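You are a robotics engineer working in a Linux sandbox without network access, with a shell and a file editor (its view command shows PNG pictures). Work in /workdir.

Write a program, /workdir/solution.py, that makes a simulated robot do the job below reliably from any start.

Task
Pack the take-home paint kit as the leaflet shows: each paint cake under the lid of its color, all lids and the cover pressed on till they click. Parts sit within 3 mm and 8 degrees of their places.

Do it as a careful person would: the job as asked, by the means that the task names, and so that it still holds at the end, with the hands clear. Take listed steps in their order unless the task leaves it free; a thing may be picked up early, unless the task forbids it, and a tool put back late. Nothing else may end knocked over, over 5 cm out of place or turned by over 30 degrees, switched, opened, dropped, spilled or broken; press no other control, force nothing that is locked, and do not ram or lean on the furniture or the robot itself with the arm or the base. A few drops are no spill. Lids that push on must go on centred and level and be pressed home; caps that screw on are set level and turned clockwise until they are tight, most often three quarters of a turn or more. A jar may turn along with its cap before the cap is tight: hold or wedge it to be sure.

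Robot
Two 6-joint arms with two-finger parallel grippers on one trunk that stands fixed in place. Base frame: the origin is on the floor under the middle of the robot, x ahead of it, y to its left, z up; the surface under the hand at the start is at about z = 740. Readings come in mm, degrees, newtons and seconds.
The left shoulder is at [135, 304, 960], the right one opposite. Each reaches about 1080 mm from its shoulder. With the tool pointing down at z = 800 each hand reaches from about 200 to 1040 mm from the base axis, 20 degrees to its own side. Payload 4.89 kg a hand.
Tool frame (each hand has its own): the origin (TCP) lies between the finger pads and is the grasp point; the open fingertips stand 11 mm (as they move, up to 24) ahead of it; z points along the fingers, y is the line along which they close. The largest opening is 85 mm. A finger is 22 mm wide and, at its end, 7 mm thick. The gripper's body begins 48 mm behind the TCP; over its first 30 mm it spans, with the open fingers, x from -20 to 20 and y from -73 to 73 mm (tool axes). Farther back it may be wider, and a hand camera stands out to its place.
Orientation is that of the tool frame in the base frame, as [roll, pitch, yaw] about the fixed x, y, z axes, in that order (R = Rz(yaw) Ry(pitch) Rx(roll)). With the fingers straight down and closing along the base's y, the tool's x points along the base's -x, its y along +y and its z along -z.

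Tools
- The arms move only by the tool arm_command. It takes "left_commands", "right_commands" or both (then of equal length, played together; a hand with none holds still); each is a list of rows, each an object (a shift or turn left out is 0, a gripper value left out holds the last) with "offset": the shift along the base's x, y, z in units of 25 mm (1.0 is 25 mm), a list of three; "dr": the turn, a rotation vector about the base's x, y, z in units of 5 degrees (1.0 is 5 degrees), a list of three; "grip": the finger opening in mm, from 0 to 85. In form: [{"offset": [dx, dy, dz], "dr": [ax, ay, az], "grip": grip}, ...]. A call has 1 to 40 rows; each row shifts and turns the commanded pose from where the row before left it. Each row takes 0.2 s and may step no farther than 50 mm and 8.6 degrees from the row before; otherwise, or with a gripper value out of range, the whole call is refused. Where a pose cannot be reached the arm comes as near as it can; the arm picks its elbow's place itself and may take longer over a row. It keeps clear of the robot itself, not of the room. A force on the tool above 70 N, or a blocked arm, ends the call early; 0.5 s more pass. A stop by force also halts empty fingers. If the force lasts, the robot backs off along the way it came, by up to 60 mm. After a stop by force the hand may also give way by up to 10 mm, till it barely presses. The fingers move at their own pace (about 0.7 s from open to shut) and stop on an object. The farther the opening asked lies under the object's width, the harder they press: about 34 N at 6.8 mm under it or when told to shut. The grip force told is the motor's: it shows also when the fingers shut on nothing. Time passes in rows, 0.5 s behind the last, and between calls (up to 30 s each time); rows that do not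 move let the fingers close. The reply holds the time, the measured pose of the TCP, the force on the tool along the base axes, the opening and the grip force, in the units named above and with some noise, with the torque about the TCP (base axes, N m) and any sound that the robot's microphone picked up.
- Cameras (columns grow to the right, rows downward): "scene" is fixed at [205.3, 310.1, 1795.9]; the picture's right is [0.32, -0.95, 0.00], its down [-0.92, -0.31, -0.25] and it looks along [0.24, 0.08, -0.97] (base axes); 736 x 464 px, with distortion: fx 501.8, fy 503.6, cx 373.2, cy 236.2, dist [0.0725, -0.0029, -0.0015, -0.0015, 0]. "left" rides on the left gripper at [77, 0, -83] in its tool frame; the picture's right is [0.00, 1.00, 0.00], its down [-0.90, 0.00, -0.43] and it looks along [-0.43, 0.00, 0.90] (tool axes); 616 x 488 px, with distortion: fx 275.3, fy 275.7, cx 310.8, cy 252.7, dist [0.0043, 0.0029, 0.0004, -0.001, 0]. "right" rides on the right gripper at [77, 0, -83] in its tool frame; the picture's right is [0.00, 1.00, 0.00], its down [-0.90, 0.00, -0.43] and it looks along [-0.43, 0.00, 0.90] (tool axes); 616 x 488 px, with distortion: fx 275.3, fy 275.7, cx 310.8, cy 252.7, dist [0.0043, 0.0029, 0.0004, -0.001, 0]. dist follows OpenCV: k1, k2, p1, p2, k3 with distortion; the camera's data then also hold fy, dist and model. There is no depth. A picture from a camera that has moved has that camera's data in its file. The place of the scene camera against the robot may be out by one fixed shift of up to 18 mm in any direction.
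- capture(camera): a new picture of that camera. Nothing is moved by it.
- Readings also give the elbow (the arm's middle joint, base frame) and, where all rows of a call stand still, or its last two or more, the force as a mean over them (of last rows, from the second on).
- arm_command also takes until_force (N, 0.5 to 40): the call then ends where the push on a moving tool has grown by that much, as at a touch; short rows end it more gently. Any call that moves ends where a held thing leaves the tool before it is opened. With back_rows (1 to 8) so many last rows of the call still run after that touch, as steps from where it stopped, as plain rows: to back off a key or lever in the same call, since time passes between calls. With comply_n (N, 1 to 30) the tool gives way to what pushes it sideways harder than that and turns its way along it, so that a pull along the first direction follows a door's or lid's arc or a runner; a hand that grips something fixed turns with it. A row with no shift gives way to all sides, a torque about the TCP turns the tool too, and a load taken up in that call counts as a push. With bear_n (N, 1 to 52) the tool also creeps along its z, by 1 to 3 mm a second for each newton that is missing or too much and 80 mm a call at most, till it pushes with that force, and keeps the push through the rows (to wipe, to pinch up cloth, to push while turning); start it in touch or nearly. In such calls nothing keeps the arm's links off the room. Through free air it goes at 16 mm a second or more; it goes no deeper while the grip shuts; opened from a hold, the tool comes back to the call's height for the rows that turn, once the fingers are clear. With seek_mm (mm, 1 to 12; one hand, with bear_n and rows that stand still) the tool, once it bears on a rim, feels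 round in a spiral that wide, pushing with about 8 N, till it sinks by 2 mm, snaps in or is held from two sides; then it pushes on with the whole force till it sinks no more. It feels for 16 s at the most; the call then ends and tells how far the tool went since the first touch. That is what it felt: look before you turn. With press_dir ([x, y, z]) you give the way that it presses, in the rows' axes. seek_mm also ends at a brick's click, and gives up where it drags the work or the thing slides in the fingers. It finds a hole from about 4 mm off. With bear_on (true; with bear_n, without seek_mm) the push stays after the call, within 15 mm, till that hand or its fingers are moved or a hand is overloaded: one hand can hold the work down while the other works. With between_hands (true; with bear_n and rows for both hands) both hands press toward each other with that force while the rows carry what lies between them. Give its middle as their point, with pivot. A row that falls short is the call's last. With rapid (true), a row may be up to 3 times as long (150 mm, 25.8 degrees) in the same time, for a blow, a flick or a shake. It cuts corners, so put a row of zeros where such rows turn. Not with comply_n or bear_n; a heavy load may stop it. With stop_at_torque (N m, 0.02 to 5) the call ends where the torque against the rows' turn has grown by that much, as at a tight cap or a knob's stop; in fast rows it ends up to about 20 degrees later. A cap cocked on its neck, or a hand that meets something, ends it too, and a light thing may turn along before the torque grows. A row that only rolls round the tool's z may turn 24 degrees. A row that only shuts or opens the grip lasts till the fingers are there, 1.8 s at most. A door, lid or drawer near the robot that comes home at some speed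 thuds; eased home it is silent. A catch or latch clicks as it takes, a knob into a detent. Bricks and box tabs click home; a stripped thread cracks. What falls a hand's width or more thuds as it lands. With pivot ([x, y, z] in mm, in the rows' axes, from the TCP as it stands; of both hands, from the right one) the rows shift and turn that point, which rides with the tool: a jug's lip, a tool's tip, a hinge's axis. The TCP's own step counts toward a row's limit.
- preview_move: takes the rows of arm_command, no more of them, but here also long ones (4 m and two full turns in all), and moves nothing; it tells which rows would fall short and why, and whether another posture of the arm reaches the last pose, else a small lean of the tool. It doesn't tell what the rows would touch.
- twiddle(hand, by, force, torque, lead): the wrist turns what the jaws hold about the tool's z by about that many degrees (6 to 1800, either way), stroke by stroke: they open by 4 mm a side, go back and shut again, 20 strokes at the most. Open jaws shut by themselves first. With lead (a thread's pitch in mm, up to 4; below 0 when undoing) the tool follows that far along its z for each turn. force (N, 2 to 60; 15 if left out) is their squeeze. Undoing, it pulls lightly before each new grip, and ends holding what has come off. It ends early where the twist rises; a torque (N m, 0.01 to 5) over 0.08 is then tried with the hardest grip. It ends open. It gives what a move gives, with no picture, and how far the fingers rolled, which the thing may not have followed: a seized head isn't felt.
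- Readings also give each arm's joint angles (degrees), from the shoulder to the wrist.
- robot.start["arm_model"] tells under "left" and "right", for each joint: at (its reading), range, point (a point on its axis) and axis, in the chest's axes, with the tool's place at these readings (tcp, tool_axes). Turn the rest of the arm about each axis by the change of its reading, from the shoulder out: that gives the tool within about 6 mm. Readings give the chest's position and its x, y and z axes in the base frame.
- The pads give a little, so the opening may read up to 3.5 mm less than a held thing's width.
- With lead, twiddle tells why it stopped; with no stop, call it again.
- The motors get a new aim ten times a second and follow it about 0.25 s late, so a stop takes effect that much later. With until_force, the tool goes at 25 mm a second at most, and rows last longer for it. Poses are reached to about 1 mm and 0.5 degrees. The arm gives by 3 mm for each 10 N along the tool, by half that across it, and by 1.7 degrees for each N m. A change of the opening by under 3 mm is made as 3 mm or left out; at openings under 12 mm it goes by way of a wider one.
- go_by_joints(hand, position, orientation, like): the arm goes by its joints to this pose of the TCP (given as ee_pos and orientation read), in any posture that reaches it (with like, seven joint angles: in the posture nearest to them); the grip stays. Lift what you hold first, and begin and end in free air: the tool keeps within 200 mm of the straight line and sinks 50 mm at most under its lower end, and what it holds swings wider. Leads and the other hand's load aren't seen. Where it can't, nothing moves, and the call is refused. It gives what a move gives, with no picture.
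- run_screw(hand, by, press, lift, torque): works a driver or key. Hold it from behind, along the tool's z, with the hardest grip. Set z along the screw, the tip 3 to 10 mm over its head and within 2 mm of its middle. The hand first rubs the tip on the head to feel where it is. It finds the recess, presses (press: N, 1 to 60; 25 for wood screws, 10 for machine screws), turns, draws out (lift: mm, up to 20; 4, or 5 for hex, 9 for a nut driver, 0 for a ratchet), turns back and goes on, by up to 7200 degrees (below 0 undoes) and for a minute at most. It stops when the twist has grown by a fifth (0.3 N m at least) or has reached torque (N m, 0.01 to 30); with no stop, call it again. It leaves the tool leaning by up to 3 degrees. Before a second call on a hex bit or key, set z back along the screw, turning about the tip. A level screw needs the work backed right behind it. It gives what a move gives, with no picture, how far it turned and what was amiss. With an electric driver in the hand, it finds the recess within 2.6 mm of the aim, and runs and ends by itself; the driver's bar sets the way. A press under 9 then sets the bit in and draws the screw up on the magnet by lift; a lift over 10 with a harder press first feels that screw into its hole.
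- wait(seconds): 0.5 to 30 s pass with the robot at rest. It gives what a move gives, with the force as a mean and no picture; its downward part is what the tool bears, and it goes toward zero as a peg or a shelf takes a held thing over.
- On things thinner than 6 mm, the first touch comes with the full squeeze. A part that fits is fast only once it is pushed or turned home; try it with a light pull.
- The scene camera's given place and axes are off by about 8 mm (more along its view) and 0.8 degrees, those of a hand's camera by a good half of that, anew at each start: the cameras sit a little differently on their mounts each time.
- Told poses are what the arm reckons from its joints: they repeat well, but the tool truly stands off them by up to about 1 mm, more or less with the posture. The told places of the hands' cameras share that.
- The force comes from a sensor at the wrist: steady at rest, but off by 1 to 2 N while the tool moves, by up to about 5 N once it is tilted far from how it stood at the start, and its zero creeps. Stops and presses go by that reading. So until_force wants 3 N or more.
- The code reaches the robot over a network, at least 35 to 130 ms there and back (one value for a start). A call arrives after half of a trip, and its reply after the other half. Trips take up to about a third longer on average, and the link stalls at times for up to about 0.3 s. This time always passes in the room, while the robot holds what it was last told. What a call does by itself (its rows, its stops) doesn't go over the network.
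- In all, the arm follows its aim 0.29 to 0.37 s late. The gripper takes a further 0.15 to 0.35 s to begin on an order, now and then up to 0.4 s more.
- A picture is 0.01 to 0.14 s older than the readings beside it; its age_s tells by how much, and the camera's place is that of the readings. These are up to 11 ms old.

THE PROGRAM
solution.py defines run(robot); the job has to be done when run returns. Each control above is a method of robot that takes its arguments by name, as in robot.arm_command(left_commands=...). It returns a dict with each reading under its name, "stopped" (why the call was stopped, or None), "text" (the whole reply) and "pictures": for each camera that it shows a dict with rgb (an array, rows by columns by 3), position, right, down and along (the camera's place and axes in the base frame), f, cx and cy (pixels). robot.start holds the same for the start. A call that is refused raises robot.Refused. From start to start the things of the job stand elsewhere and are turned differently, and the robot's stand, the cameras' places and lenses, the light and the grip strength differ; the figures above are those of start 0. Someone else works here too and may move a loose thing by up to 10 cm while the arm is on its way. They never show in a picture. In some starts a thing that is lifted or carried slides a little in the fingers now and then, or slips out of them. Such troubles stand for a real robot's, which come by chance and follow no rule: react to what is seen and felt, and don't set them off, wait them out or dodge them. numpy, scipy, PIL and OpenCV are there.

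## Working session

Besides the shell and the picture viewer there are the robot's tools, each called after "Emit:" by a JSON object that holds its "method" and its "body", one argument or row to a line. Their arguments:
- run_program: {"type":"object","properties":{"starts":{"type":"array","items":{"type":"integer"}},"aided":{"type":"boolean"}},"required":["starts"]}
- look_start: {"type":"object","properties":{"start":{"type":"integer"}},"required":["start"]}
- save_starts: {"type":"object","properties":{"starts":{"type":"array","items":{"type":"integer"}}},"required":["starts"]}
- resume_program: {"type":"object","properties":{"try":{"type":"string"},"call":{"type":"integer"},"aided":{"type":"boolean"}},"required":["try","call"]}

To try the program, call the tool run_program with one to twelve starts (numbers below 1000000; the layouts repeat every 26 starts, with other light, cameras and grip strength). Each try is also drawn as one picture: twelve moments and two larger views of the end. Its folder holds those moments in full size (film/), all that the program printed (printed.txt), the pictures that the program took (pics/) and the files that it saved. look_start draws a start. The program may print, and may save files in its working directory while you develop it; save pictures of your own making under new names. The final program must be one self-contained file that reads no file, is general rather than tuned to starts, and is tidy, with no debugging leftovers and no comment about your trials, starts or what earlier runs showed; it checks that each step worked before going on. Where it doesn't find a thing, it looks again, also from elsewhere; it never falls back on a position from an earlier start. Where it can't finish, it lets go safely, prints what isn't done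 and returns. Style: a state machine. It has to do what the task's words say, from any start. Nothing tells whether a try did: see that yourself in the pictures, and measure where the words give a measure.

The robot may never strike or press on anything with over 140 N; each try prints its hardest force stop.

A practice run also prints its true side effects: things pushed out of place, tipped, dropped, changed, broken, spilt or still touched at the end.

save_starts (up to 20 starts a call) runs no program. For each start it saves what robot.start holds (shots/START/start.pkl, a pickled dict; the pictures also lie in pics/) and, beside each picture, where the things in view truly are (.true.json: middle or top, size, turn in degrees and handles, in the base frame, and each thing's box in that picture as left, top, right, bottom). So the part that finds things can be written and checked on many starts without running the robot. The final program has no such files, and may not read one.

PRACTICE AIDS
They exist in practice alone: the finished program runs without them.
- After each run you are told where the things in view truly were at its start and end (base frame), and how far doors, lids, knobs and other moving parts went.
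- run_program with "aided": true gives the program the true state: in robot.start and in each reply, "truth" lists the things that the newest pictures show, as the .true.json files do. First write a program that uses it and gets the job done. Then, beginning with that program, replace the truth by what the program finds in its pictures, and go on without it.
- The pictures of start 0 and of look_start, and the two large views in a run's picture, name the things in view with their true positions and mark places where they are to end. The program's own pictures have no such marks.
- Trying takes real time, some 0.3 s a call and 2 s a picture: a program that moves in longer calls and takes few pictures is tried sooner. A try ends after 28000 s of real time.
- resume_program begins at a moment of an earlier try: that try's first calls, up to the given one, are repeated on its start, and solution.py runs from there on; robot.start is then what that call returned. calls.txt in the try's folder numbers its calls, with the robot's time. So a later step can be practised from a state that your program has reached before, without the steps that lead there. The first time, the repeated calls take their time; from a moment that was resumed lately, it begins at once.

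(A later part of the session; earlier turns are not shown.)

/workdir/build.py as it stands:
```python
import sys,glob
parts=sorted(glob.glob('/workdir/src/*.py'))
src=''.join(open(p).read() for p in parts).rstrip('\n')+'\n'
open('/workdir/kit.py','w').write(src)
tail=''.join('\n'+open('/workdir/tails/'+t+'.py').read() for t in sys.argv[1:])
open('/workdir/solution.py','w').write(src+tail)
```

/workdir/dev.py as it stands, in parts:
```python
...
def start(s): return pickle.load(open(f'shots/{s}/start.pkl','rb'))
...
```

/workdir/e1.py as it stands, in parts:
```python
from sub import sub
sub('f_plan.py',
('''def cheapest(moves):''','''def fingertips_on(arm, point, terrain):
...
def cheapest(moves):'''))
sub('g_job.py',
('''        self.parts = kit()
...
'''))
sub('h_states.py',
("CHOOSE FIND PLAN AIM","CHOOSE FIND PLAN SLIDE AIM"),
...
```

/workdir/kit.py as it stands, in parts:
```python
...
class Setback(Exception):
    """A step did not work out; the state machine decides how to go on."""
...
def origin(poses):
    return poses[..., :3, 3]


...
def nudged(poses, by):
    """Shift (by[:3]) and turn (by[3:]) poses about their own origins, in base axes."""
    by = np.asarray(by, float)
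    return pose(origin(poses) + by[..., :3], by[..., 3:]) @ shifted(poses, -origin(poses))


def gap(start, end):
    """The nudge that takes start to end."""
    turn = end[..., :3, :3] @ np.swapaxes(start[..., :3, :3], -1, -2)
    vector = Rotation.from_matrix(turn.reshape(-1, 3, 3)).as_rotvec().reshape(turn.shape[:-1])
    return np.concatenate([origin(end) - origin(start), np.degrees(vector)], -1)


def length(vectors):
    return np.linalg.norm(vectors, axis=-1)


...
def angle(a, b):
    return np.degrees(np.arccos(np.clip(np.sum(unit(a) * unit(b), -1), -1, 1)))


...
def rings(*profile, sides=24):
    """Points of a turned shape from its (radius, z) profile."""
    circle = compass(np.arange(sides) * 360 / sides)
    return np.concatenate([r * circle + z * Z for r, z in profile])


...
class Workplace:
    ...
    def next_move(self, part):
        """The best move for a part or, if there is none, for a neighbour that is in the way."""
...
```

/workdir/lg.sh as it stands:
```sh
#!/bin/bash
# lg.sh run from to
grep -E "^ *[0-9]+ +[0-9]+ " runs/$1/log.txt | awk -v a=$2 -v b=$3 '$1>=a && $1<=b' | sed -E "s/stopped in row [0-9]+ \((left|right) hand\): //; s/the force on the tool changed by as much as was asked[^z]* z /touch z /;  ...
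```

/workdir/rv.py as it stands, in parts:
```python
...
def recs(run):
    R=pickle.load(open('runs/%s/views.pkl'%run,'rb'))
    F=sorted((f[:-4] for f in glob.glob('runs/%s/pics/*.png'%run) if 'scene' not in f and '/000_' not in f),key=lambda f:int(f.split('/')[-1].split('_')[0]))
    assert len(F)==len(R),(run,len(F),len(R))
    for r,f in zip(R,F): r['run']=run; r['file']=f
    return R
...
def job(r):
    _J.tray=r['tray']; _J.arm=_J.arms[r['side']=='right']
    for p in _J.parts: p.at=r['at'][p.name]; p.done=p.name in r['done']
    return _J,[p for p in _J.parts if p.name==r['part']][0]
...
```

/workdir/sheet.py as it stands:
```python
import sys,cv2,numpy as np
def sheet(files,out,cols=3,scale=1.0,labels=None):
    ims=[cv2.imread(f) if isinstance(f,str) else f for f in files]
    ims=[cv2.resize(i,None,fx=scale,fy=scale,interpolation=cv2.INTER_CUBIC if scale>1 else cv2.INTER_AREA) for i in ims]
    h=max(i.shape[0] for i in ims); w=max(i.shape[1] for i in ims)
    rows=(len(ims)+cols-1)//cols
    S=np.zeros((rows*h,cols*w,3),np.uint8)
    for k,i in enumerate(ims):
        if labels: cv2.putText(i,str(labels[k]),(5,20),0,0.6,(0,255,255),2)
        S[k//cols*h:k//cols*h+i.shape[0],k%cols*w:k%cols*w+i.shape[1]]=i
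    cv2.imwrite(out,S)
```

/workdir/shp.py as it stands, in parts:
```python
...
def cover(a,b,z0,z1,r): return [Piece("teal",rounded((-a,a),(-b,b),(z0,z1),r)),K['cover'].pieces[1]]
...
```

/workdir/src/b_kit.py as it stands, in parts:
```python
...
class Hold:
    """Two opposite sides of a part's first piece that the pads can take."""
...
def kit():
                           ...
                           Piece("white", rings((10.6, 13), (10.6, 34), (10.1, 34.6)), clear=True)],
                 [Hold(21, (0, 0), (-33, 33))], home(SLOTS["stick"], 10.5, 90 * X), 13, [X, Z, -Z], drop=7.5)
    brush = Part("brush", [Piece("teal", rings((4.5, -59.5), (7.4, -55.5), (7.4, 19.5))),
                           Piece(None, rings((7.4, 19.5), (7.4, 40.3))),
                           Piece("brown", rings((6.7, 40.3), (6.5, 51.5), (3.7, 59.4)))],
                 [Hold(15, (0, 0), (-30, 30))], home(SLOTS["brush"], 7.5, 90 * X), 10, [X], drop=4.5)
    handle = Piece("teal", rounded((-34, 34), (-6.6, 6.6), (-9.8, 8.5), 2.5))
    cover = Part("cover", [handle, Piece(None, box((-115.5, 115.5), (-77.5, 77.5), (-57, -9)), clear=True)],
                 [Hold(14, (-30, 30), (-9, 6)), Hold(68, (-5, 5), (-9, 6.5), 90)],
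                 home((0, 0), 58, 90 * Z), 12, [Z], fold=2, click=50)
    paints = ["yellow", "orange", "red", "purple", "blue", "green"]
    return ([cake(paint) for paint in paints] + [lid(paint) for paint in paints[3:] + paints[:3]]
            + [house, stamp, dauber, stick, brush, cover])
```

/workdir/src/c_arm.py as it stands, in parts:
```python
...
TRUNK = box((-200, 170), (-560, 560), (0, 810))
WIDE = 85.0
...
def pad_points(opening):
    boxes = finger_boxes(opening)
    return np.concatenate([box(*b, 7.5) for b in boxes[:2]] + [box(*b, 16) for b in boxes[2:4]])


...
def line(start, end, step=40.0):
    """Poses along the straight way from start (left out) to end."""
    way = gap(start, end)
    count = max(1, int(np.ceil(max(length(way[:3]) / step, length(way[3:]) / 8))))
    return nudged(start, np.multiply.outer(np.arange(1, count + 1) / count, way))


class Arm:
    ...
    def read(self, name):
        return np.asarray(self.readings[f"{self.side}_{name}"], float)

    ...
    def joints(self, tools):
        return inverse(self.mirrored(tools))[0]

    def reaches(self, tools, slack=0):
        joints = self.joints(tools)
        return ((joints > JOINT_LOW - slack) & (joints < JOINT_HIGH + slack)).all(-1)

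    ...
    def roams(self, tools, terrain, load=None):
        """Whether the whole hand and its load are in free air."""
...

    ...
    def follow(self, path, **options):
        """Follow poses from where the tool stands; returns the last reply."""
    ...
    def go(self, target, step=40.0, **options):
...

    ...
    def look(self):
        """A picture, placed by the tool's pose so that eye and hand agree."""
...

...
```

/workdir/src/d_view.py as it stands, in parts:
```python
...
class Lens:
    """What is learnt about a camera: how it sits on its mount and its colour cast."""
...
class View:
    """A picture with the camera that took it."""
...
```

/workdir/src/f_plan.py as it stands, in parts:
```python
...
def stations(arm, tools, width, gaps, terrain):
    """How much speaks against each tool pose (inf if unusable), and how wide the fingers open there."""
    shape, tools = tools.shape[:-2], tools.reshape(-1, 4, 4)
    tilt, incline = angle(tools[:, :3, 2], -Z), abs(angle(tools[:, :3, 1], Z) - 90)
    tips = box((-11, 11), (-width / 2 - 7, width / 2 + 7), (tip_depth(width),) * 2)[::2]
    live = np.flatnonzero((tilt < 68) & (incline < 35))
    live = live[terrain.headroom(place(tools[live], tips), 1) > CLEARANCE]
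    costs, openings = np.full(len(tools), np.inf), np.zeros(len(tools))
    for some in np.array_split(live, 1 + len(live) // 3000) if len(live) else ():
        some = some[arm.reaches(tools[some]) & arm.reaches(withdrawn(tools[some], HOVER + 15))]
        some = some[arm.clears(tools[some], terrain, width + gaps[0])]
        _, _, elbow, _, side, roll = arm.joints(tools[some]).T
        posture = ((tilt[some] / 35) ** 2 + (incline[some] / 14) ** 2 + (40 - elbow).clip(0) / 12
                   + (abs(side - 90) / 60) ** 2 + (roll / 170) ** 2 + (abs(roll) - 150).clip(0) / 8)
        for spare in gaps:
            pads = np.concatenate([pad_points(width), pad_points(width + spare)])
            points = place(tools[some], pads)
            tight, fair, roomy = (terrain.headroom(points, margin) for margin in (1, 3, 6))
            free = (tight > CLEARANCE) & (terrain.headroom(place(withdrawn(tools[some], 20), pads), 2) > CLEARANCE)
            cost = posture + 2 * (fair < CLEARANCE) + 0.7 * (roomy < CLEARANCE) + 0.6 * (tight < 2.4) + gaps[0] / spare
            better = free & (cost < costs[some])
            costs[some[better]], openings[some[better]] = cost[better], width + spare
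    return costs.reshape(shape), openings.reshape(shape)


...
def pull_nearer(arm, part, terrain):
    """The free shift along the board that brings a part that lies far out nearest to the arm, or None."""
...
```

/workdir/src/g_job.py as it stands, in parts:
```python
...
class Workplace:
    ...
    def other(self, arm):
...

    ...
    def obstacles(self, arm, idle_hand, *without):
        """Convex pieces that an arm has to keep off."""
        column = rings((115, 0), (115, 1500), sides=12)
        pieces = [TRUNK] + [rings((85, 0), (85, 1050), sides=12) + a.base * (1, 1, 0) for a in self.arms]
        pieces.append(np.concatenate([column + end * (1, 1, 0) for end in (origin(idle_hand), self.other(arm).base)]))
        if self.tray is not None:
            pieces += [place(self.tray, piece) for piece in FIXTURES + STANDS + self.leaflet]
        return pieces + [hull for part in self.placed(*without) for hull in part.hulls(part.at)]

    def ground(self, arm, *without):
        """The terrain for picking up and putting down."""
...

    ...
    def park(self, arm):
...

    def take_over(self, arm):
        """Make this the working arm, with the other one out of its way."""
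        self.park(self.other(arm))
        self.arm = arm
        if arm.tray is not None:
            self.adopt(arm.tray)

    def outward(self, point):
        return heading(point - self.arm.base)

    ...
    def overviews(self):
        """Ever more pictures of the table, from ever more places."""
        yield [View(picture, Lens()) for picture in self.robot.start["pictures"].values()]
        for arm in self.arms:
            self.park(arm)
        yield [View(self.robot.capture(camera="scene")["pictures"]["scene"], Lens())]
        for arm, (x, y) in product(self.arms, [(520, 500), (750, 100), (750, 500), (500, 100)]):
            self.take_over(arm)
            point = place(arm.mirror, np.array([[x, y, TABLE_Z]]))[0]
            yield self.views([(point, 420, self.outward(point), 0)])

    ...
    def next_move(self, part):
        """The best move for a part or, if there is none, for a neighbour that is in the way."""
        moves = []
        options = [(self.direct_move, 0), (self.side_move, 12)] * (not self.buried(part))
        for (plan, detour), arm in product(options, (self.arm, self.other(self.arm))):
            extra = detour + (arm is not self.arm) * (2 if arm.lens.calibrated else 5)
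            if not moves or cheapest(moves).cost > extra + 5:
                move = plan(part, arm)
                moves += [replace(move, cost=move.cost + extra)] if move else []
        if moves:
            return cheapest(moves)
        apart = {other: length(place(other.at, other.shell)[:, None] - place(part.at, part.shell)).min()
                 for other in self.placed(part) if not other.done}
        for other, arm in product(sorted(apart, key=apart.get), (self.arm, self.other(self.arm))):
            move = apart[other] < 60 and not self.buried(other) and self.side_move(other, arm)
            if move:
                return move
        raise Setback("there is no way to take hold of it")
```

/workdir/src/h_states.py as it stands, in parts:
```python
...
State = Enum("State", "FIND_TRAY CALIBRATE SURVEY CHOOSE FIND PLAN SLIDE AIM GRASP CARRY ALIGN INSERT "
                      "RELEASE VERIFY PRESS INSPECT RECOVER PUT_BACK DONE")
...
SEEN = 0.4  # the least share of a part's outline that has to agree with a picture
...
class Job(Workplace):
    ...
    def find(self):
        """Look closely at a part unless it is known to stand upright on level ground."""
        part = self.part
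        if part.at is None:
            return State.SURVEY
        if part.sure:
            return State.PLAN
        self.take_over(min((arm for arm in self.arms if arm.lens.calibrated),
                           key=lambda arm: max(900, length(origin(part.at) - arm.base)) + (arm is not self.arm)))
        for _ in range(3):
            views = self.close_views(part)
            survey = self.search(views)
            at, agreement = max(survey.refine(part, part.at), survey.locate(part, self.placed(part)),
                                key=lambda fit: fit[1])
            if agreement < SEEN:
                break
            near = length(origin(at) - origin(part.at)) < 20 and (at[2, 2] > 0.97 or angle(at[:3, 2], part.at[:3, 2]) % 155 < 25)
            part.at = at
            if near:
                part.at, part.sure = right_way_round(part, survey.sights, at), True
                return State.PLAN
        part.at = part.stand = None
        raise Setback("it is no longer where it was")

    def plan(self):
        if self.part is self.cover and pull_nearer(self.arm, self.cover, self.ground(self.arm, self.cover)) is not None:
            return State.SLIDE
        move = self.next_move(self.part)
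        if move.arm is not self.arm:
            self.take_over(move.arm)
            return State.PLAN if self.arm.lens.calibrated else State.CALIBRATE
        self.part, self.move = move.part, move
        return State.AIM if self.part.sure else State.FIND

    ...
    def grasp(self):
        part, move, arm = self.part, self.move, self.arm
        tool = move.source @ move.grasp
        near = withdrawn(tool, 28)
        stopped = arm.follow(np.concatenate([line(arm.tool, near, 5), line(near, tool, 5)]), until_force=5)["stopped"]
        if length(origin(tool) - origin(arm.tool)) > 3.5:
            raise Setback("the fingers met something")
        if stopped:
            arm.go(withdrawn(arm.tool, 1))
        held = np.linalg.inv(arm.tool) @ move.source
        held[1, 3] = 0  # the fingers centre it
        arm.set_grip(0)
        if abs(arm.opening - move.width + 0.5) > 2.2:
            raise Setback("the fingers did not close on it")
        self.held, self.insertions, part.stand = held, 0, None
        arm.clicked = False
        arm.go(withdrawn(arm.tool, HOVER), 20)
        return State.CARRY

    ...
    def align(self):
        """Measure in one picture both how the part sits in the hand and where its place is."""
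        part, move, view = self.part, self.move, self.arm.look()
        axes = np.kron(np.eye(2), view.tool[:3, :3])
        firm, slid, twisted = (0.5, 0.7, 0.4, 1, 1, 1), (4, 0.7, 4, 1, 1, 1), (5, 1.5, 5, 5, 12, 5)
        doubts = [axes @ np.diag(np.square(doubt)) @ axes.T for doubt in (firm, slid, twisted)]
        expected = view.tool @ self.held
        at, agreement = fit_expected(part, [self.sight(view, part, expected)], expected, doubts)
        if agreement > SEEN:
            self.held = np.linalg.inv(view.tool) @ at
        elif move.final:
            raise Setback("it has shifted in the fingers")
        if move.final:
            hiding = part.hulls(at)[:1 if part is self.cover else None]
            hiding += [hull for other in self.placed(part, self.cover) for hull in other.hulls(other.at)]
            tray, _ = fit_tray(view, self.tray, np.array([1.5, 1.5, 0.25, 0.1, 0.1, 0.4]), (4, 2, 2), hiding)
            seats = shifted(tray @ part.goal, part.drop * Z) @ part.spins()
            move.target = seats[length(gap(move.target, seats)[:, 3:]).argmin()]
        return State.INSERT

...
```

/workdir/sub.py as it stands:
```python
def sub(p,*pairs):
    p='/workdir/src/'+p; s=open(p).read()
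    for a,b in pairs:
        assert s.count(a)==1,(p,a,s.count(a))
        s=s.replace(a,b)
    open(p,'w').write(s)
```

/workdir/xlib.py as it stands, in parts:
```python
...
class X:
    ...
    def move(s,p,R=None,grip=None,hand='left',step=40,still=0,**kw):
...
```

```bash
cd /workdir && ./lg.sh 015_start3 360 440; echo ------; ./lg.sh 015_start9 380 450; cat o5.py | head -40
```

```text
 360 622 {uf: 5} touch z 802.5 F [0.9, -0.5, 0.9] 
 360 626 insert dauber -> RELEASE rest [-0.4 1. -0.1 0.1 -0.1 -0.1]
 363 628 fit dauber 0.69 0.78* 0.79 [-1.7 1.7 2.3 0.4 0.5 0.]
 369 637 fit dauber 0.53* 0.51 0.53 [-0.3 1.8 -0.8 -0.4 -0.9 -0.]
 369 637 verify dauber -> CHOOSE at [838.8 -12.5 776.8] tilt 0 TRUE d=[-0.2 -2.5 0.8] tilt 0
 375 650 locate stick 0.79 [878.2 446.4 750.7] tilt 90
 375 650 find stick -> PLAN at [878.2 446.4 750.7] tilt 90 TRUE d=[0.2 0.4 0.7] tilt 2
 375 650 plan stick -> AIM l 5.7 w21 tilt 0/0 inc 0 open 17/9 el 62/66
 377 652 aim 0.75 [-0.6 -0.3 0. 0. -0. -0.]
 377 652 aim stick -> GRASP at [877.6 446.1 750.7] tilt 90 TRUE d=[-0.4 0.1 0.7] tilt 2
 380 659 grasp stick -> CARRY opening 20.7
 382 662 fit stick 0.33* 0.23 0.28 [-0.1 0.4 -0.1 -0.1 -0.4 -0.1]
 382 662 !! align stick Setback('it has shifted in the fingers')
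 383 664 recover stick -> PUT_BACK 
 383 664 put_back stick -> CARRY 
 385 666 fit stick 0.66* 0.66 0.67 [-0. 0.2 -0.2 -0. -0.6 0.1]
 388 670 {uf: 5} touch z 784.0 F [0.4, -0.6, 0.0] 
 388 671 insert stick -> RELEASE rest [0.1 0.5 -0.1 -0.2 -0.5 -0.2]
 396 690 locate stick 0.77 [602.5 -1.4 762.8] tilt 90
 396 690 find stick -> PLAN at [602.5 -1.4 762.8] tilt 90 TRUE d=[0.5 -0.4 0.8] tilt 0
 396 690 plan stick -> AIM l 5.6 w21 tilt 0/0 inc 0 open 17/9 el 93/66
 398 692 aim 0.74 [-0.6 0.6 0. -0. -0. 0.]
 398 692 aim stick -> GRASP at [601.9 -0.8 762.8] tilt 90 TRUE d=[-0.1 0.2 0.8] tilt 0
 401 697 grasp stick -> CARRY opening 20.7
 403 700 fit stick 0.34* 0.34 0.36 [-0. 0.3 -0. 0. -0.3 0.1]
 403 700 !! align stick Setback('it has shifted in the fingers')
 404 701 recover stick -> PUT_BACK 
 404 701 put_back stick -> CARRY 
 406 704 fit stick 0.65* 0.65 0.66 [-0. 0.1 -0.2 -0. -0.5 -0.1]
 409 707 {uf: 5} touch z 783.5 F [0.4, -0.1, 0.2] 
 409 709 insert stick -> RELEASE rest [0.3 -0.1 0. -0.1 -0.4 0.4]
 417 728 locate stick 0.77 [602.8 -1.6 762.8] tilt 90
 417 728 find stick -> PLAN at [602.8 -1.6 762.8] tilt 90 TRUE d=[-0.2 -0.6 0.8] tilt 0
 417 728 plan stick -> AIM l 5.6 w21 tilt 0/0 inc 0 open 17/9 el 93/66
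 419 730 aim 0.75 [-0.2 0.3 0. -0. -0. 0.2]
 419 730 aim stick -> GRASP at [602.6 -1.3 762.8] tilt 90 TRUE d=[-0.4 -0.3 0.8] tilt 0
 422 736 grasp stick -> CARRY opening 20.7
 424 739 fit stick 0.36* 0.36 0.24 [0.2 0.2 0.1 -0. -0.2 0.3]
 424 739 !! align stick Setback('it has shifted in the fingers')
 425 741 recover stick -> PUT_BACK 
 425 741 put_back stick -> CARRY 
 427 743 fit stick 0.65* 0.66 0.65 [0.4 0. 0.1 -0. -0.6 0.4]
 430 747 {uf: 5} touch z 784.4 F [0.4, -0.3, 1.7] 
 430 748 insert stick -> RELEASE rest [0.4 0. 0.2 -0.3 -0. 0.]
 438 767 locate stick 0.77 [602.5 -1.5 762.8] tilt 90
 438 767 find stick -> PLAN at [602.5 -1.5 762.8] tilt 90 TRUE d=[0.5 -0.5 0.8] tilt 0
 438 767 plan stick -> AIM l 5.6 w21 tilt 0/0 inc 0 open 17/9 el 93/66
 440 769 aim 0.73 [-0.3 0.1 0. -0. -0. 0.1]
 440 769 aim stick -> GRASP at [602.2 -1.4 762.8] tilt 90 TRUE d=[0.2 -0.4 0.8] tilt 0
------
 382 646 fit brush 0.56* 0.56 0.55 [-0.5 0.3 -0.1 0.1 -0.3 -0.1]
 382 646 verify brush -> CHOOSE at [843.3 129.3 763.9] tilt 89 TRUE d=[0.3 0.3 -0.1] tilt 0
 388 656 fit purple lid 0.79* 0.82 0.82 [0.2 0.1 -0.9 0.3 0.2 0.1]
 388 656 fit blue lid 0.80* 0.83 0.83 [0.1 -0.5 -0.4 -0. 0.6 0.]
 388 656 fit green lid 0.81* 0.81 0.84 [0.1 -1.4 -0.2 0.6 -0.2 -0.1]
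 388 656 fit yellow lid 0.75* 0.80 0.77 [-0.7 0.1 -0.6 0.1 0.2 0.1]
 388 656 fit orange lid 0.79* 0.79 0.80 [-0. -0.6 -0.3 -0.7 0.1 0.]
 388 656 fit red lid 0.67* 0.69 0.73 [-1.2 -0.4 -0.8 -0.5 0.5 -0.]
 388 656 fit house 0.74* 0.73 0.73 [-0.9 1.2 -0.2 -0.1 -0. 0.3]
 388 656 fit stamp 0.83* 0.83 0.83 [0.7 0.7 -0.9 0.4 0.1 0.1]
 388 656 fit dauber 0.64* 0.64 0.68 [-0.5 0.5 -0.3 -0.9 -0.3 -0.1]
 388 656 fit stick 0.56* 0.55 0.55 [-0.3 0.7 0.8 1.9 -1.5 -0.6]
 388 656 fit brush 0.63* 0.67 0.69 [-0.7 -0.4 1.3 0.7 -0.4 0.3]
 388 656 inspect cover -> CHOOSE 
 391 660 {uf: 4} touch z 822.7 F [-1.1, -1.6, 1.8] 
 392 662 {'bear_n': 5} None z 822.9 F [0.4, -2.2, 3.8] 
 393 667 slide cover -> CHOOSE 
 399 678 locate cover 0.90 [1087.3 310.2 808.3] tilt 0
 399 678 find cover -> PLAN at [1087.3 310.2 808.3] tilt 0 
 402 681 {uf: 4} touch z 822.7 F [-1.3, -1.6, 1.4] 
 403 683 {'bear_n': 5} None z 822.9 F [0.2, -4.8, 5.8] 
 404 688 slide cover -> CHOOSE 
 410 700 locate cover 0.87 [1068.9 351.8 808.3] tilt 0
 410 700 find cover -> PLAN at [1068.9 351.8 808.3] tilt 0 
 410 700 plan cover -> AIM l 6.1 w68 tilt 29/29 inc 0 open 17/9 el 27/75
 412 702 aim 0.84 [-0.3 -0.3 0. -0. -0. -0.]
 412 702 aim cover -> GRASP at [1068.6 351.5 808.3] tilt 0 
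 414 707 !! grasp cover Setback('the fingers did not close on it')
 417 711 recover cover -> FIND 
 423 722 locate cover 0.90 [1068.9 351.8 808.3] tilt 0
 423 722 find cover -> PLAN at [1068.9 351.8 808.3] tilt 0 
 423 722 plan cover -> AIM l 6.1 w68 tilt 29/29 inc 0 open 17/9 el 27/75
 425 724 aim 0.83 [-0.6 -0.3 -0. 0. -0. 0.2]
 425 724 aim cover -> GRASP at [1068.4 351.4 808.3] tilt 0 
 427 729 !! grasp cover Setback('the fingers did not close on it')
 430 733 recover cover -> FIND 
 436 745 locate cover 0.85 [1068.8 352.4 808.3] tilt 0
 436 745 find cover -> PLAN at [1068.8 352.4 808.3] tilt 0 
 436 745 plan cover -> AIM l 6.1 w68 tilt 29/29 inc 0 open 17/9 el 27/75
 438 746 aim 0.82 [0.2 -0.3 0. -0. -0. 0.2]
 438 746 aim cover -> GRASP at [1069. 352.1 808.3] tilt 0 
 440 751 !! grasp cover Setback('the fingers did not close on it')
 443 756 recover cover -> FIND 
 449 767 locate cover 0.81 [1068.9 353.2 808.3] tilt 0
 449 767 find cover -> PLAN at [1068.9 353.2 808.3] tilt 0 
 449 767 plan cover -> AIM l 6.1 w68 tilt 29/29 inc 0 open 17/9 el 27/75
from rv import *
import sys
name=sys.argv[1]; size=float(sys.argv[2]); states=sys.argv[3].split(','); runs=sys.argv[4:]
I=[];L=[]
for run in runs:
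    seen=set()
    for r in recs(run):
        if r['part']==name and r['state'] in states and r['state'] not in seen:
            seen.add(r['state']); v=view(r)
            if r['state']=='align': p,at,sc,d=firm_fit(r,v)
            else:
                J,p=job(r); at,sc=fit_part(p,[J.sight(v,p,p.at)],p.at,(2,2,.3,1,1,3),(6,3,2,2),J.tray if r['state']=='verify' else None); d=gap(p.at,at)
            print(run,r['n'],r['state'],'%.2f'%sc,d)
            I.append(crop(v,p,at,size,420)); L.append('%s %d %.2f'%(run[4:],r['n'],sc))
sheet(I,'v/a.png',3,labels=L)
```

```bash
cd /workdir && cat rv.py; sed -n '412,416p' runs/015_start9/calls.txt | cut -c1-400; python o5.py stick 110 aim,align 015_start3 015_start9 015_start18
```

```text
from kit import *
import pickle,dev,glob
from sheet import sheet
from t7 import crop
np.set_printoptions(suppress=True,linewidth=200,precision=1)
K={p.name:p for p in kit()}
def recs(run):
    R=pickle.load(open('runs/%s/views.pkl'%run,'rb'))
    F=sorted((f[:-4] for f in glob.glob('runs/%s/pics/*.png'%run) if 'scene' not in f and '/000_' not in f),key=lambda f:int(f.split('/')[-1].split('_')[0]))
    assert len(F)==len(R),(run,len(F),len(R))
    for r,f in zip(R,F): r['run']=run; r['file']=f
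    return R
def view(r):
    pic=dev.load_pic(r["file"])
    if r["run"]>"013": pic["position"]=place(r["tool"],CAMERA[None])[0]
    return View(pic,Lens(*r['lens'],True),r['tool'],r['opening'])
class Fake:
    Refused=KeyError
    def __init__(s): s.start=dev.start(0)
_J=Job(Fake())
def job(r):
    _J.tray=r['tray']; _J.arm=_J.arms[r['side']=='right']
    for p in _J.parts: p.at=r['at'][p.name]; p.done=p.name in r['done']
    return _J,[p for p in _J.parts if p.name==r['part']][0]
def firm_fit(r,v,doubt=(0.6,1.5,0.4,1,1.5,1),reaches=(4,2,2)):
    J,p=job(r); e=v.tool@r['held']; A=np.kron(np.eye(2),v.tool[:3,:3])
    at,sc=fit_part(p,[J.sight(v,p,e)],e,A@np.diag(np.square(doubt))@A.T,reaches)
    return p,at,sc,A.T@gap(e,at)
412 702.1 s capture
413 704.8 s arm_command
414 706.7 s arm_command
415 708.0 s arm_command
416 709.3 s arm_command
015_start3 377 aim 0.76 [-0.6 -0.2  0.1  0.3 -0.4  0. ]
015_start3 382 align 0.33 [-0.1  0.4 -0.1 -0.  -0.4 -0.1]
015_start9 336 aim 0.68 [-0.3 -0.4  0.1  0.   0.1  0.1]
015_start9 341 align 0.79 [-0.1 -0.   0.2  0.  -0.4  0.1]
015_start18 341 aim 0.82 [-0.7  0.4  0.1 -0.5 -0.3 -0.3]
015_start18 346 align 0.82 [ 0.6 -0.3  0.2  0.  -0.2  0.5]
```

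View /workdir/v/a.png

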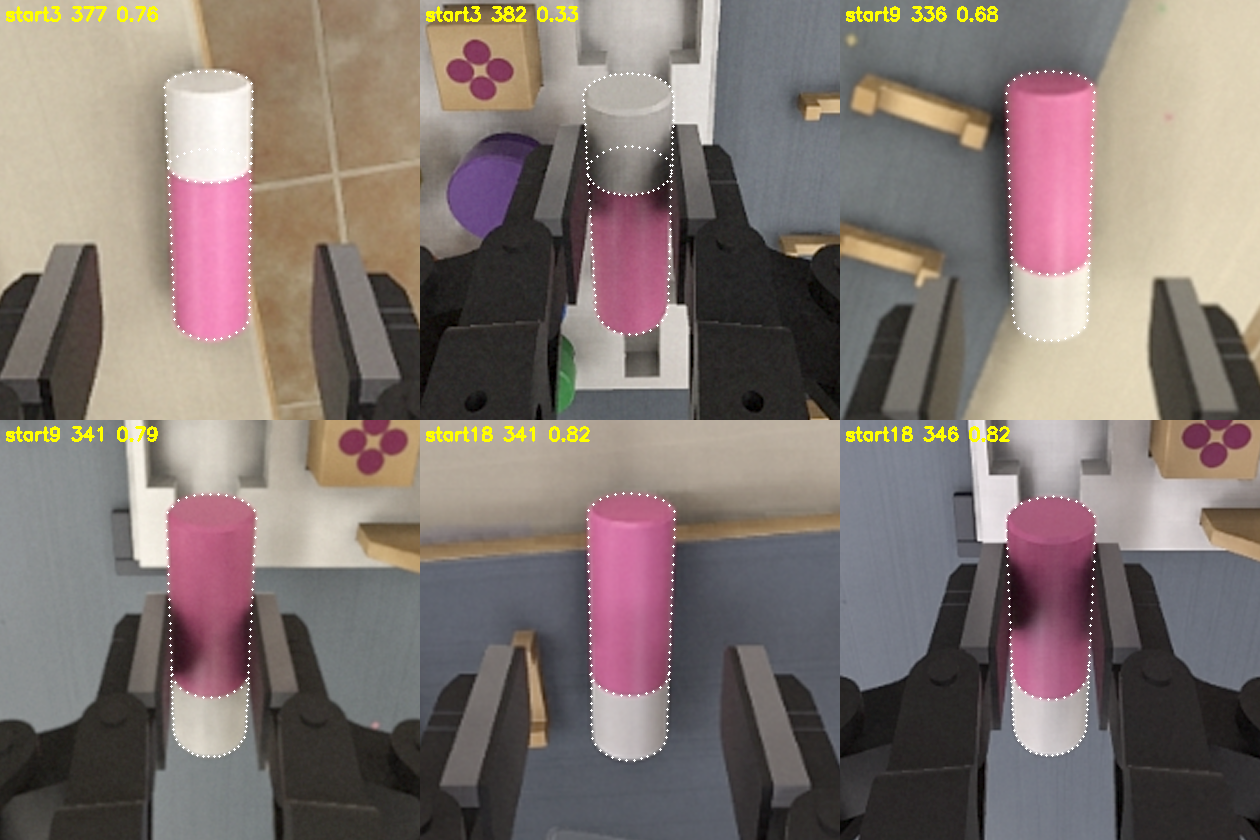

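```bash
cd /workdir && grep -h "grasp cover\|plan cover" runs/01[2-5]*/log.txt | sort | uniq -c | sort -rn | head -20; python o5.py cover 130 aim,align 015_start9 015_start18; ls runs/015_start9/film | head -20
```

```text
      1  518   884 !! grasp cover Setback('the fingers did not close on it')
      1  514   878 plan cover -> AIM l 6.0 w68 tilt 29/29 inc 0 open 17/9 el 27/75
      1  505   862 !! grasp cover Setback('the fingers did not close on it')
      1  501   856 plan cover -> AIM l 6.0 w68 tilt 29/29 inc 0 open 17/9 el 27/75
      1  492   840 !! grasp cover Setback('the fingers did not close on it')
      1  488   834 plan cover -> AIM l 6.1 w68 tilt 29/29 inc 0 open 17/9 el 27/75
      1  483   727 grasp cover -> CARRY opening 13.9
      1  479   818 !! grasp cover Setback('the fingers did not close on it')
      1  475   811 plan cover -> AIM l 6.0 w68 tilt 29/29 inc 0 open 17/9 el 27/75
      1  474   714 plan cover -> AIM l 3.2 w14 tilt 0/0 inc 0 open 18/9 el 101/127
      1  467   853 grasp cover -> CARRY opening 14.1
      1  466   795 !! grasp cover Setback('the fingers did not close on it')
      1  462   844 plan cover -> AIM l 6.2 w14 tilt 30/29 inc 0 open 17/9 el 30/44
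      1  462   789 plan cover -> AIM l 6.1 w68 tilt 29/29 inc 0 open 17/9 el 27/75
      1  453   773 !! grasp cover Setback('the fingers did not close on it')
      1  449   767 plan cover -> AIM l 6.1 w68 tilt 29/29 inc 0 open 17/9 el 27/75
      1  440   751 !! grasp cover Setback('the fingers did not close on it')
      1  436   745 plan cover -> AIM l 6.1 w68 tilt 29/29 inc 0 open 17/9 el 27/75
      1  427   729 !! grasp cover Setback('the fingers did not close on it')
      1  423   722 plan cover -> AIM l 6.1 w68 tilt 29/29 inc 0 open 17/9 el 27/75
015_start9 412 aim 0.85 [-0.4 -0.4  0.1 -0.1 -0.  -0.1]
015_start18 464 aim 0.81 [-0.4  0.5  0.1 -0.2 -0.3 -0.1]
015_start18 469 align 0.70 [ 0.3 -0.1  0.2  0.1 -0.2  0.2]
00_0s.png
01_43s.png
02_67s.png
03_113s.png
04_153s.png
05_218s.png
06_278s.png
07_384s.png
08_474s.png
09_656s.png
10_769s.png
11_891s.png
```

View /workdir/v/a.png

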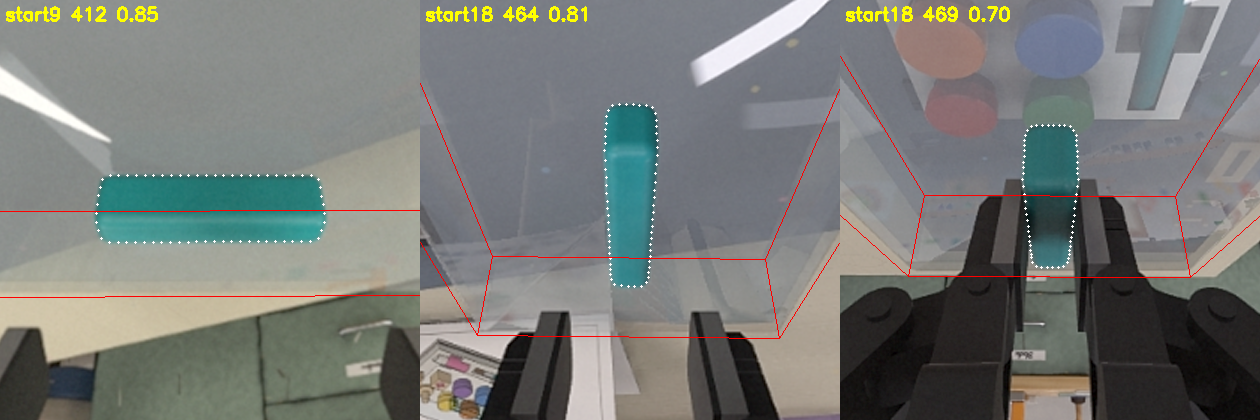

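```bash
cd /workdir && cp solution.py /tmp/sol_keep.py && cat > solution.py <<'EOF'
def run(robot):
    s=robot.start
    print({k:s[k] for k in s if k.startswith('left')})
    print(s.get('text','')[:600])
EOF
```

```text
(no output)
```

Emit:
{"method": "resume_program", "body": {
  "try": "015_start9",
  "call": 414
}}

```text
start 9: the program ran to its end; ended at 707 s after 0 calls; force stops 0; side effects: pk cover is still touched; picture: runs/016_start9/film.png
truly, at the start (base frame, mm): paint cake middle [687.0, 172.0, 759.0], turned -82.0 degrees; paint cake middle [449.0, -43.0, 756.0], turned 39.0 degrees; paint cake middle [542.0, -144.0, 766.0], turned 121.0 degrees; paint cake middle [549.0, 56.0, 756.0], turned 49.0 degrees; paint cake middle [726.0, -29.0, 766.0], turned 129.0 degrees; paint cake middle [592.0, -193.0, 766.0], turned -158.0 degrees; paint dauber middle [772.0, -160.0, 771.0], turned -17.0 degrees; flower stamp middle [806.0, -100.0, 768.0], turned -127.0 degrees; wooden house middle [880.0, 286.0, 772.0], turned -135.0 degrees; kit brush middle [760.0, 152.0, 765.0], turned -135.0 degrees; paste stick middle [916.0, 377.0, 762.0], turned 64.0 degrees; paint lid middle [694.0, -209.0, 757.0], turned 154.0 degrees; paint lid middle [614.0, -41.0, 757.0], turned 133.0 degrees; paint lid middle [848.0, 221.0, 757.0], turned -136.0 degrees; paint lid middle [747.0, 216.0, 755.0], turned 6.0 degrees; paint lid middle [678.0, -142.0, 757.0], turned -122.0 degrees
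truly, at the end (base frame, mm): paint cake middle [942.0, 91.0, 771.0], turned 146.0 degrees; paint cake middle [873.0, 23.0, 771.0], turned 148.0 degrees; paint cake middle [907.0, 126.0, 771.0], turned -100.0 degrees; paint cake middle [872.0, 91.0, 771.0], turned 148.0 degrees; paint dauber middle [838.0, -13.0, 776.0], turned 4.0 degrees; flower stamp middle [803.0, 23.0, 773.0], turned -45.0 degrees; wooden house middle [794.0, -21.0, 777.0], turned 135.0 degrees; kit brush middle [843.0, 129.0, 764.0], turned -135.0 degrees; paste stick middle [764.0, 51.0, 767.0], turned -135.0 degrees; paint lid middle [942.0, 91.0, 783.0], turned -175.0 degrees; paint lid middle [908.0, 56.0, 783.0], turned 156.0 degrees; paint lid middle [873.0, 23.0, 783.0], turned -87.0 degrees; paint lid middle [907.0, 126.0, 783.0], turned -121.0 degrees; paint lid middle [872.0, 91.0, 783.0], turned -74.0 degrees; paint lid middle [838.0, 58.0, 783.0], turned 173.0 degrees; case cover middle [1069.0, 351.0, 785.0], turned -74.0 degrees
{'left_ee_pos': [1061.1, 349.3, 820.2], 'left_orientation': [179.7, 30.1, -164.6], 'left_wrist_force': [-1.1, -1.4, 1.5], 'left_mean force': [-1.46, -1.59, 0.97], 'left_ft_torque': [0.1, 0.13, 0.21], 'left_opening': 70.0, 'left_gripper_force': 42.5, 'left_joint angles': [-1.9, 75.3, 0.0, 27.5, 132.2, 97.0, 11.8], 'left_elbow': [471.1, 427.0, 1067.8], "left joints allow a turn about the tool's z of": [180.0, -160.0]}
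t: 706.7
left_ee_pos: [1061.1, 349.3, 820.2]
left_orientation: [179.7, 30.1, -164.6]
left_wrist_force: [-1.1, -1.4, 1.5]
left_mean force: [-1.46, -1.59, 0.97]
left_ft_torque: [0.1, 0.13, 0.21]
left_opening: 70.0
left_gripper_force: 42.5
left_joint angles: [-1.9, 75.3, 0.0, 27.5, 132.2, 97.0, 11.8]
left_elbow: [471.1, 427.0, 1067.8]
right_ee_pos: [370.3, -560.3, 1099.3]
right_orientation: [-180.0, 0.0, 180.0]
right_wrist_force: [-0.8, 0.6, -0.2]
right_mean force: [-0.93, 0.45, -0.26]
right_ft_torque: [-0.1, -0.1, -0.01]
right_opening: 85.1
right_gripper_force: 0.1
right_joint angles: [-47.5, -2
```

```bash
cd /workdir && cp /tmp/sol_keep.py solution.py; grep -n "plan stamp" runs/015_start0/log.txt | head -3; awk '/plan stamp|calibrate stamp/{f=1} f' runs/015_start0/log.txt | cut -c1-260 | head -40; cat p1.py
```

```text
196: 312   567 plan stamp -> AIM r SIDE 21.6 w28 tilt 22/67 inc 0 open 17/9 el 88/108
 312   567 calibrate stamp -> FIND right [505.4 494.  769.3] -0.3 [-1.7 -1.5  8.4 -0.1  0.8 -0.5]
 312   567 plan stamp -> AIM r SIDE 21.6 w28 tilt 22/67 inc 0 open 17/9 el 88/108
 315   574 !! aim stamp Setback('the arm fell short')
 316   575 recover stamp -> FIND 
 318   576         {} stopped in row 1 (left hand): the arm was blocked (arm near the other arm); the commanded pose is now the measured one  z 857.9 F [0.5, 2.9, 0.3] 
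 318   577 !! find stamp Setback('the arm was stopped: stopped in row 1 (left hand): the arm was blocked (arm near the other arm); the commanded pose is now the measured one')
 319   578 recover stamp -> FIND 
 322   581 !! find stamp Setback('the arm fell short')
 323   583 recover stamp -> FIND 
 326   585 !! find stamp Setback('the arm fell short')
 327   587 recover stamp -> FIND 
 330   590 !! find stamp Setback('the arm fell short')
 331   591 recover stamp -> FIND 
 334   594 !! find stamp Setback('the arm fell short')
 335   595 recover stamp -> FIND 
 338   598 !! find stamp Setback('the arm fell short')
 339   600 recover stamp -> FIND 
 342   602 !! find stamp Setback('the arm fell short')
 343   604 recover stamp -> FIND 
 346   607 !! find stamp Setback('the arm fell short')
 347   608 recover stamp -> FIND 
 350   611 !! find stamp Setback('the arm fell short')
 351   612 recover stamp -> FIND 
 354   615 !! find stamp Setback('the arm fell short')
from kit import *
import pickle,sys,time,dev
np.set_printoptions(suppress=True,linewidth=200,precision=1)
F=pickle.load(open('found.pkl','rb'))
class Fake:
    Refused=KeyError
    def __init__(s): s.start=dev.start(0)
def describe(m):
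    a,b=m.source@m.grasp,m.target@m.grasp
    return '%s%s %.1f w%d tilt %d/%d inc %d open %d/%d el %d/%d'%(m.arm.side[0],'' if m.final else ' SIDE',m.cost,m.width,angle(a[:3,2],-Z),angle(b[:3,2],-Z),abs(angle(a[:3,1],Z)-90),m.opening-m.width,m.release-m.width,m.arm.joints(a)[2],m.arm.joints(b)[2])
for s in map(int,sys.argv[1:]):
    J=Job(Fake()); J.tray=F[s,'tray']; J.arm.lens.calibrated=True
    J.leaflet=[place(np.linalg.inv(J.tray)@F[s,'foot'],p) for p in leaflet_stand(LEAFLET_HALF)]
    for p in J.parts:
        p.at=F.get((s,p.name)); p.at=p.reversed(p.at) if p.hollow and p.at[2,2]<-.5 else p.at
    o=[];t0=time.time();tm=0
    for p in J.parts:
        for k in range(3):
            t=time.time()
            try: m=J.next_move(p)
            except Setback as e: o.append(p.name+' FAIL'); break
            tm=max(tm,time.time()-t)
            if m.cost>6.5 or not m.final or len(sys.argv)==2: o.append('%s(%d,%d) %s'%(m.part.name,angle(m.part.at[:3,2],Z),length(origin(m.part.at)-J.home.base),describe(m)))
            m.part.at=m.target
            if m.final: break
        p.at=J.goal(p); p.done=True
    print(s,'time',round(time.time()-t0),round(tm,1))
    for i in range(0,len(o),2): print('   ',' | '.join('%-75s'%x for x in o[i:i+2]))
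```

```bash
cd /workdir && python - <<'EOF'
from sub import sub
sub('b_kit.py',("Hold(68, (-5, 5), (-9, 6.5), 90)","Hold(70, (-5, 5), (-9, 6.5), 90)"))
sub('f_plan.py',("""            pads = np.concatenate([pad_points(width), pad_points(width + spare)])
""","""            opening = min(width + spare, WIDE)
            pads = np.concatenate([pad_points(width), pad_points(opening)])
"""),("= cost[better], width + spare","= cost[better], opening"))
sub('g_job.py',("""        column = rings((115, 0), (115, 1500), sides=12)
        pieces = [TRUNK] + [rings((85, 0), (85, 1050), sides=12) + a.base * (1, 1, 0) for a in self.arms]
        pieces.append(np.concatenate([column + end * (1, 1, 0) for end in (origin(idle_hand), self.other(arm).base)]))
""","""        def column(foot, radius, top):
            return rings((radius, 0), (radius, top), sides=12) + foot * (1, 1, 0)

        idle_arm = np.concatenate([column(self.other(arm).base, 250, 1500), column(origin(idle_hand), 115, 1500)])
        pieces = [TRUNK, column(arm.base, 85, 1050), idle_arm]
"""),
("""        self.park(self.other(arm))
        self.arm = arm
""","""        if arm is not self.arm:
            self.park(self.arm)
        self.arm = arm
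"""),
("""        yield [View(picture, Lens()) for picture in self.robot.start["pictures"].values()]
        for arm in self.arms:
            self.park(arm)
""","""        for arm in self.arms:
            self.park(arm)
        yield [View(picture, Lens()) for picture in self.robot.start["pictures"].values()]
"""),
("(2 if arm.lens.calibrated else 5)","(2 if arm.lens.calibrated else 30)"),
("""    def outward(self, point):""","""    def nearest_arm(self, point):
        \"\"\"The working arm, unless the point is far out for it and nearer to the other one.\"\"\"
        return min((arm for arm in self.arms if arm.lens.calibrated),
                   key=lambda arm: max(900, length(point - arm.base)) + (arm is not self.arm))

    def outward(self, point):"""))
sub('h_states.py',("""        self.take_over(min((arm for arm in self.arms if arm.lens.calibrated),
                           key=lambda arm: max(900, length(origin(part.at) - arm.base)) + (arm is not self.arm)))
""","""        self.take_over(self.nearest_arm(origin(part.at)))
"""),
("""        if self.part is self.cover and pull_nearer(self.arm, self.cover, self.ground(self.arm, self.cover)) is not None:
            return State.SLIDE
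""","""        if self.part is self.cover:
            self.take_over(self.nearest_arm(origin(self.cover.at)))
            if pull_nearer(self.arm, self.cover, self.ground(self.arm, self.cover)) is not None:
                return State.SLIDE
"""),
("""        elif move.final:
            raise Setback("it has shifted in the fingers")""","""        elif move.final and agreement < SEEN / 2:
            raise Setback("it has shifted in the fingers")"""))
sub('c_arm.py',("""            if stopped:
                raise Setback(f"the arm was stopped: {stopped}")
        raise Setback("the arm fell short")
""","""            if stopped:
                break
        reached = length(origin(poses) - origin(self.tool)).argmin()
        self.follow(poses[max(0, reached - 1)::-1][:4])
        raise Setback(f"the arm did not get there: {stopped or 'it fell short'}")
"""))
EOF
grep -n "park" src/*.py
```

```text
src/c_arm.py:120:        self.park = self.mirrored(PARK)
src/g_job.py:41:        return Terrain(self.obstacles(arm, self.other(arm).park, *without), table)
src/g_job.py:54:    def park(self, arm):
src/g_job.py:55:        if length(gap(arm.tool, arm.park)) > 10:
src/g_job.py:56:            arm.travel(arm.park, self.airway(arm))
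src/g_job.py:61:            self.park(self.arm)
src/g_job.py:88:            self.park(arm)
src/h_states.py:362:            self.park(arm)
```

```bash
cd /workdir && python - <<'EOF'
from sub import sub
sub('g_job.py',("""        if arm is not self.arm:
            self.park(self.arm)
        self.arm = arm
""","""        self.park(self.other(arm))
        self.arm = arm
"""),
("""        for arm in self.arms:
            self.park(arm)
        yield [View(picture, Lens()) for picture in self.robot.start["pictures"].values()]
""","""        yield [View(picture, Lens()) for picture in self.robot.start["pictures"].values()]
        for arm in self.arms:
            self.park(arm)
"""),
("if length(gap(arm.tool, arm.park)) > 10:","if length(origin(arm.tool) - origin(arm.park)) > 50:"))
sub('c_arm.py',("""            if stopped:
                break
        reached = length(origin(poses) - origin(self.tool)).argmin()
        self.follow(poses[max(0, reached - 1)::-1][:4])
        raise Setback(f"the arm did not get there: {stopped or 'it fell short'}")
""","""            if stopped:
                raise Setback(f"the arm was stopped: {stopped}")
        self.go(start)
        raise Setback("the arm fell short")
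"""))
EOF
grep -n "def travel" -A28 src/c_arm.py
```

```text
213:    def travel(self, target, terrain, load=None):
214-        """Go to the target through free air."""
215-        for _ in range(3):
216-            for path in self.routes(target):
217-                poses = np.concatenate([[self.tool], path])
218-                probes = nudged(poses[:-1, None], gap(poses[:-1], poses[1:])[:, None] * [[0.25], [0.5], [0.75], [1]])
219-                probes = probes.reshape(-1, 4, 4)
220-                free = self.roams(probes, terrain, load)
221-                way = origin(probes - poses[0])
222-                leaving = (length(way[:, :2]) < 0.55 * way[:, 2] + 1) & (np.cumsum(free) == 0)
223-                smooth = (abs(np.diff(self.joints(poses), axis=0)) < 30).all()
224-                if smooth and self.reaches(probes, 4).all() and (free | leaving).all():
225-                    break
226-            else:
227-                raise Setback("no free way for the arm")
228-            stopped = self.follow(path)["stopped"]
229-            rest = gap(self.tool, target)
230-            if length(rest[:3]) < 4 and length(rest[3:]) < 2:
231-                return
232-            if stopped:
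233-                raise Setback(f"the arm was stopped: {stopped}")
234-        self.go(start)
235-        raise Setback("the arm fell short")
236-
237-    def look(self):
238-        """A picture, placed by the tool's pose so that eye and hand agree."""
239-        picture = self.robot.capture(camera=self.side)["pictures"][self.side]
240-        return View(dict(picture, position=place(self.tool, CAMERA[None])[0]), self.lens, self.tool, self.opening)
241-
```

```bash
cd /workdir && python - <<'EOF'
import re
s=open('src/c_arm.py').read()
a=s.index("    def travel(self"); b=s.index("    def look(self)")
s=s[:a]+'''    def free_route(self, target, terrain, load):
        """The first route, with its start, that keeps in free air once it has risen into it."""
        for path in self.routes(target):
            poses = np.concatenate([[self.tool], path])
            probes = nudged(poses[:-1, None], gap(poses[:-1], poses[1:])[:, None] * [[0.25], [0.5], [0.75], [1]])
            probes = probes.reshape(-1, 4, 4)
            free = self.roams(probes, terrain, load)
            way = origin(probes - poses[0])
            rising = (length(way[:, :2]) < 0.55 * way[:, 2] + 1) & (np.cumsum(free) == 0)
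            smooth = (abs(np.diff(self.joints(poses), axis=0)) < 30).all()
            if smooth and self.reaches(probes, 4).all() and (free | rising).all():
                return poses
        raise Setback("there is no free way for the arm")

    def travel(self, target, terrain, load=None):
        """Go to the target through free air; if it cannot be reached, come back."""
        routes = []
        for _ in range(2):
            routes.append(self.free_route(target, terrain, load))
            stopped = self.follow(routes[-1][1:])["stopped"]
            rest = gap(self.tool, target)
            if length(rest[:3]) < 4 and length(rest[3:]) < 2:
                return
            if stopped:
                raise Setback(f"the arm was stopped: {stopped}")
        back = routes[0][length(gap(routes[0], self.tool)).argmin()::-1]
        self.follow(np.concatenate([line(self.tool, back[0]), back[1:]]))
        raise Setback("the arm fell short")

'''+s[b:]
open('src/c_arm.py','w').write(s)
EOF
python build.py log && cat > p2.py <<'EOF'
# replan from a recorded view
from rv import *
import sys,time
from p1 import describe
EOF
cat > p2.py <<'EOF'
from rv import *
import sys,time
def describe(m):
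    a,b=m.source@m.grasp,m.target@m.grasp
    return '%s %s%s %.1f w%d tilt %d/%d inc %d open %d/%d el %d/%d'%(m.part.name,m.arm.side[0],'' if m.final else ' SIDE',m.cost,m.width,angle(a[:3,2],-Z),angle(b[:3,2],-Z),abs(angle(a[:3,1],Z)-90),m.opening-m.width,m.release-m.width,m.arm.joints(a)[2],m.arm.joints(b)[2])
r=[r for r in recs(sys.argv[1]) if r['n']<=int(sys.argv[2])][-1]
J,p=job(r); J.arm=J.arms[0]; J.arm.lens.calibrated=True
print(r['n'],p.name,origin(p.at),p.at[:3,2])
for k in range(4):
    t=time.time(); m=J.next_move(p); print(describe(m),origin(m.target),m.target[:3,2],round(time.time()-t,1)); m.part.at=m.target
    if m.final: break
EOF
python p2.py 015_start0 312
```

```text
312 stamp [284.6 240.1 752. ] [-1.   0.3 -0. ]
stamp l SIDE 27.1 w28 tilt 7/7 inc 0 open 17/9 el 152/111 [531.3 165.5 764. ] [-1.   0.3  0. ] 2.0
stamp l 7.2 w28 tilt 44/45 inc 0 open 17/9 el 142/123 [502.7 434.7 771.1] [0. 0. 1.] 0.1
```

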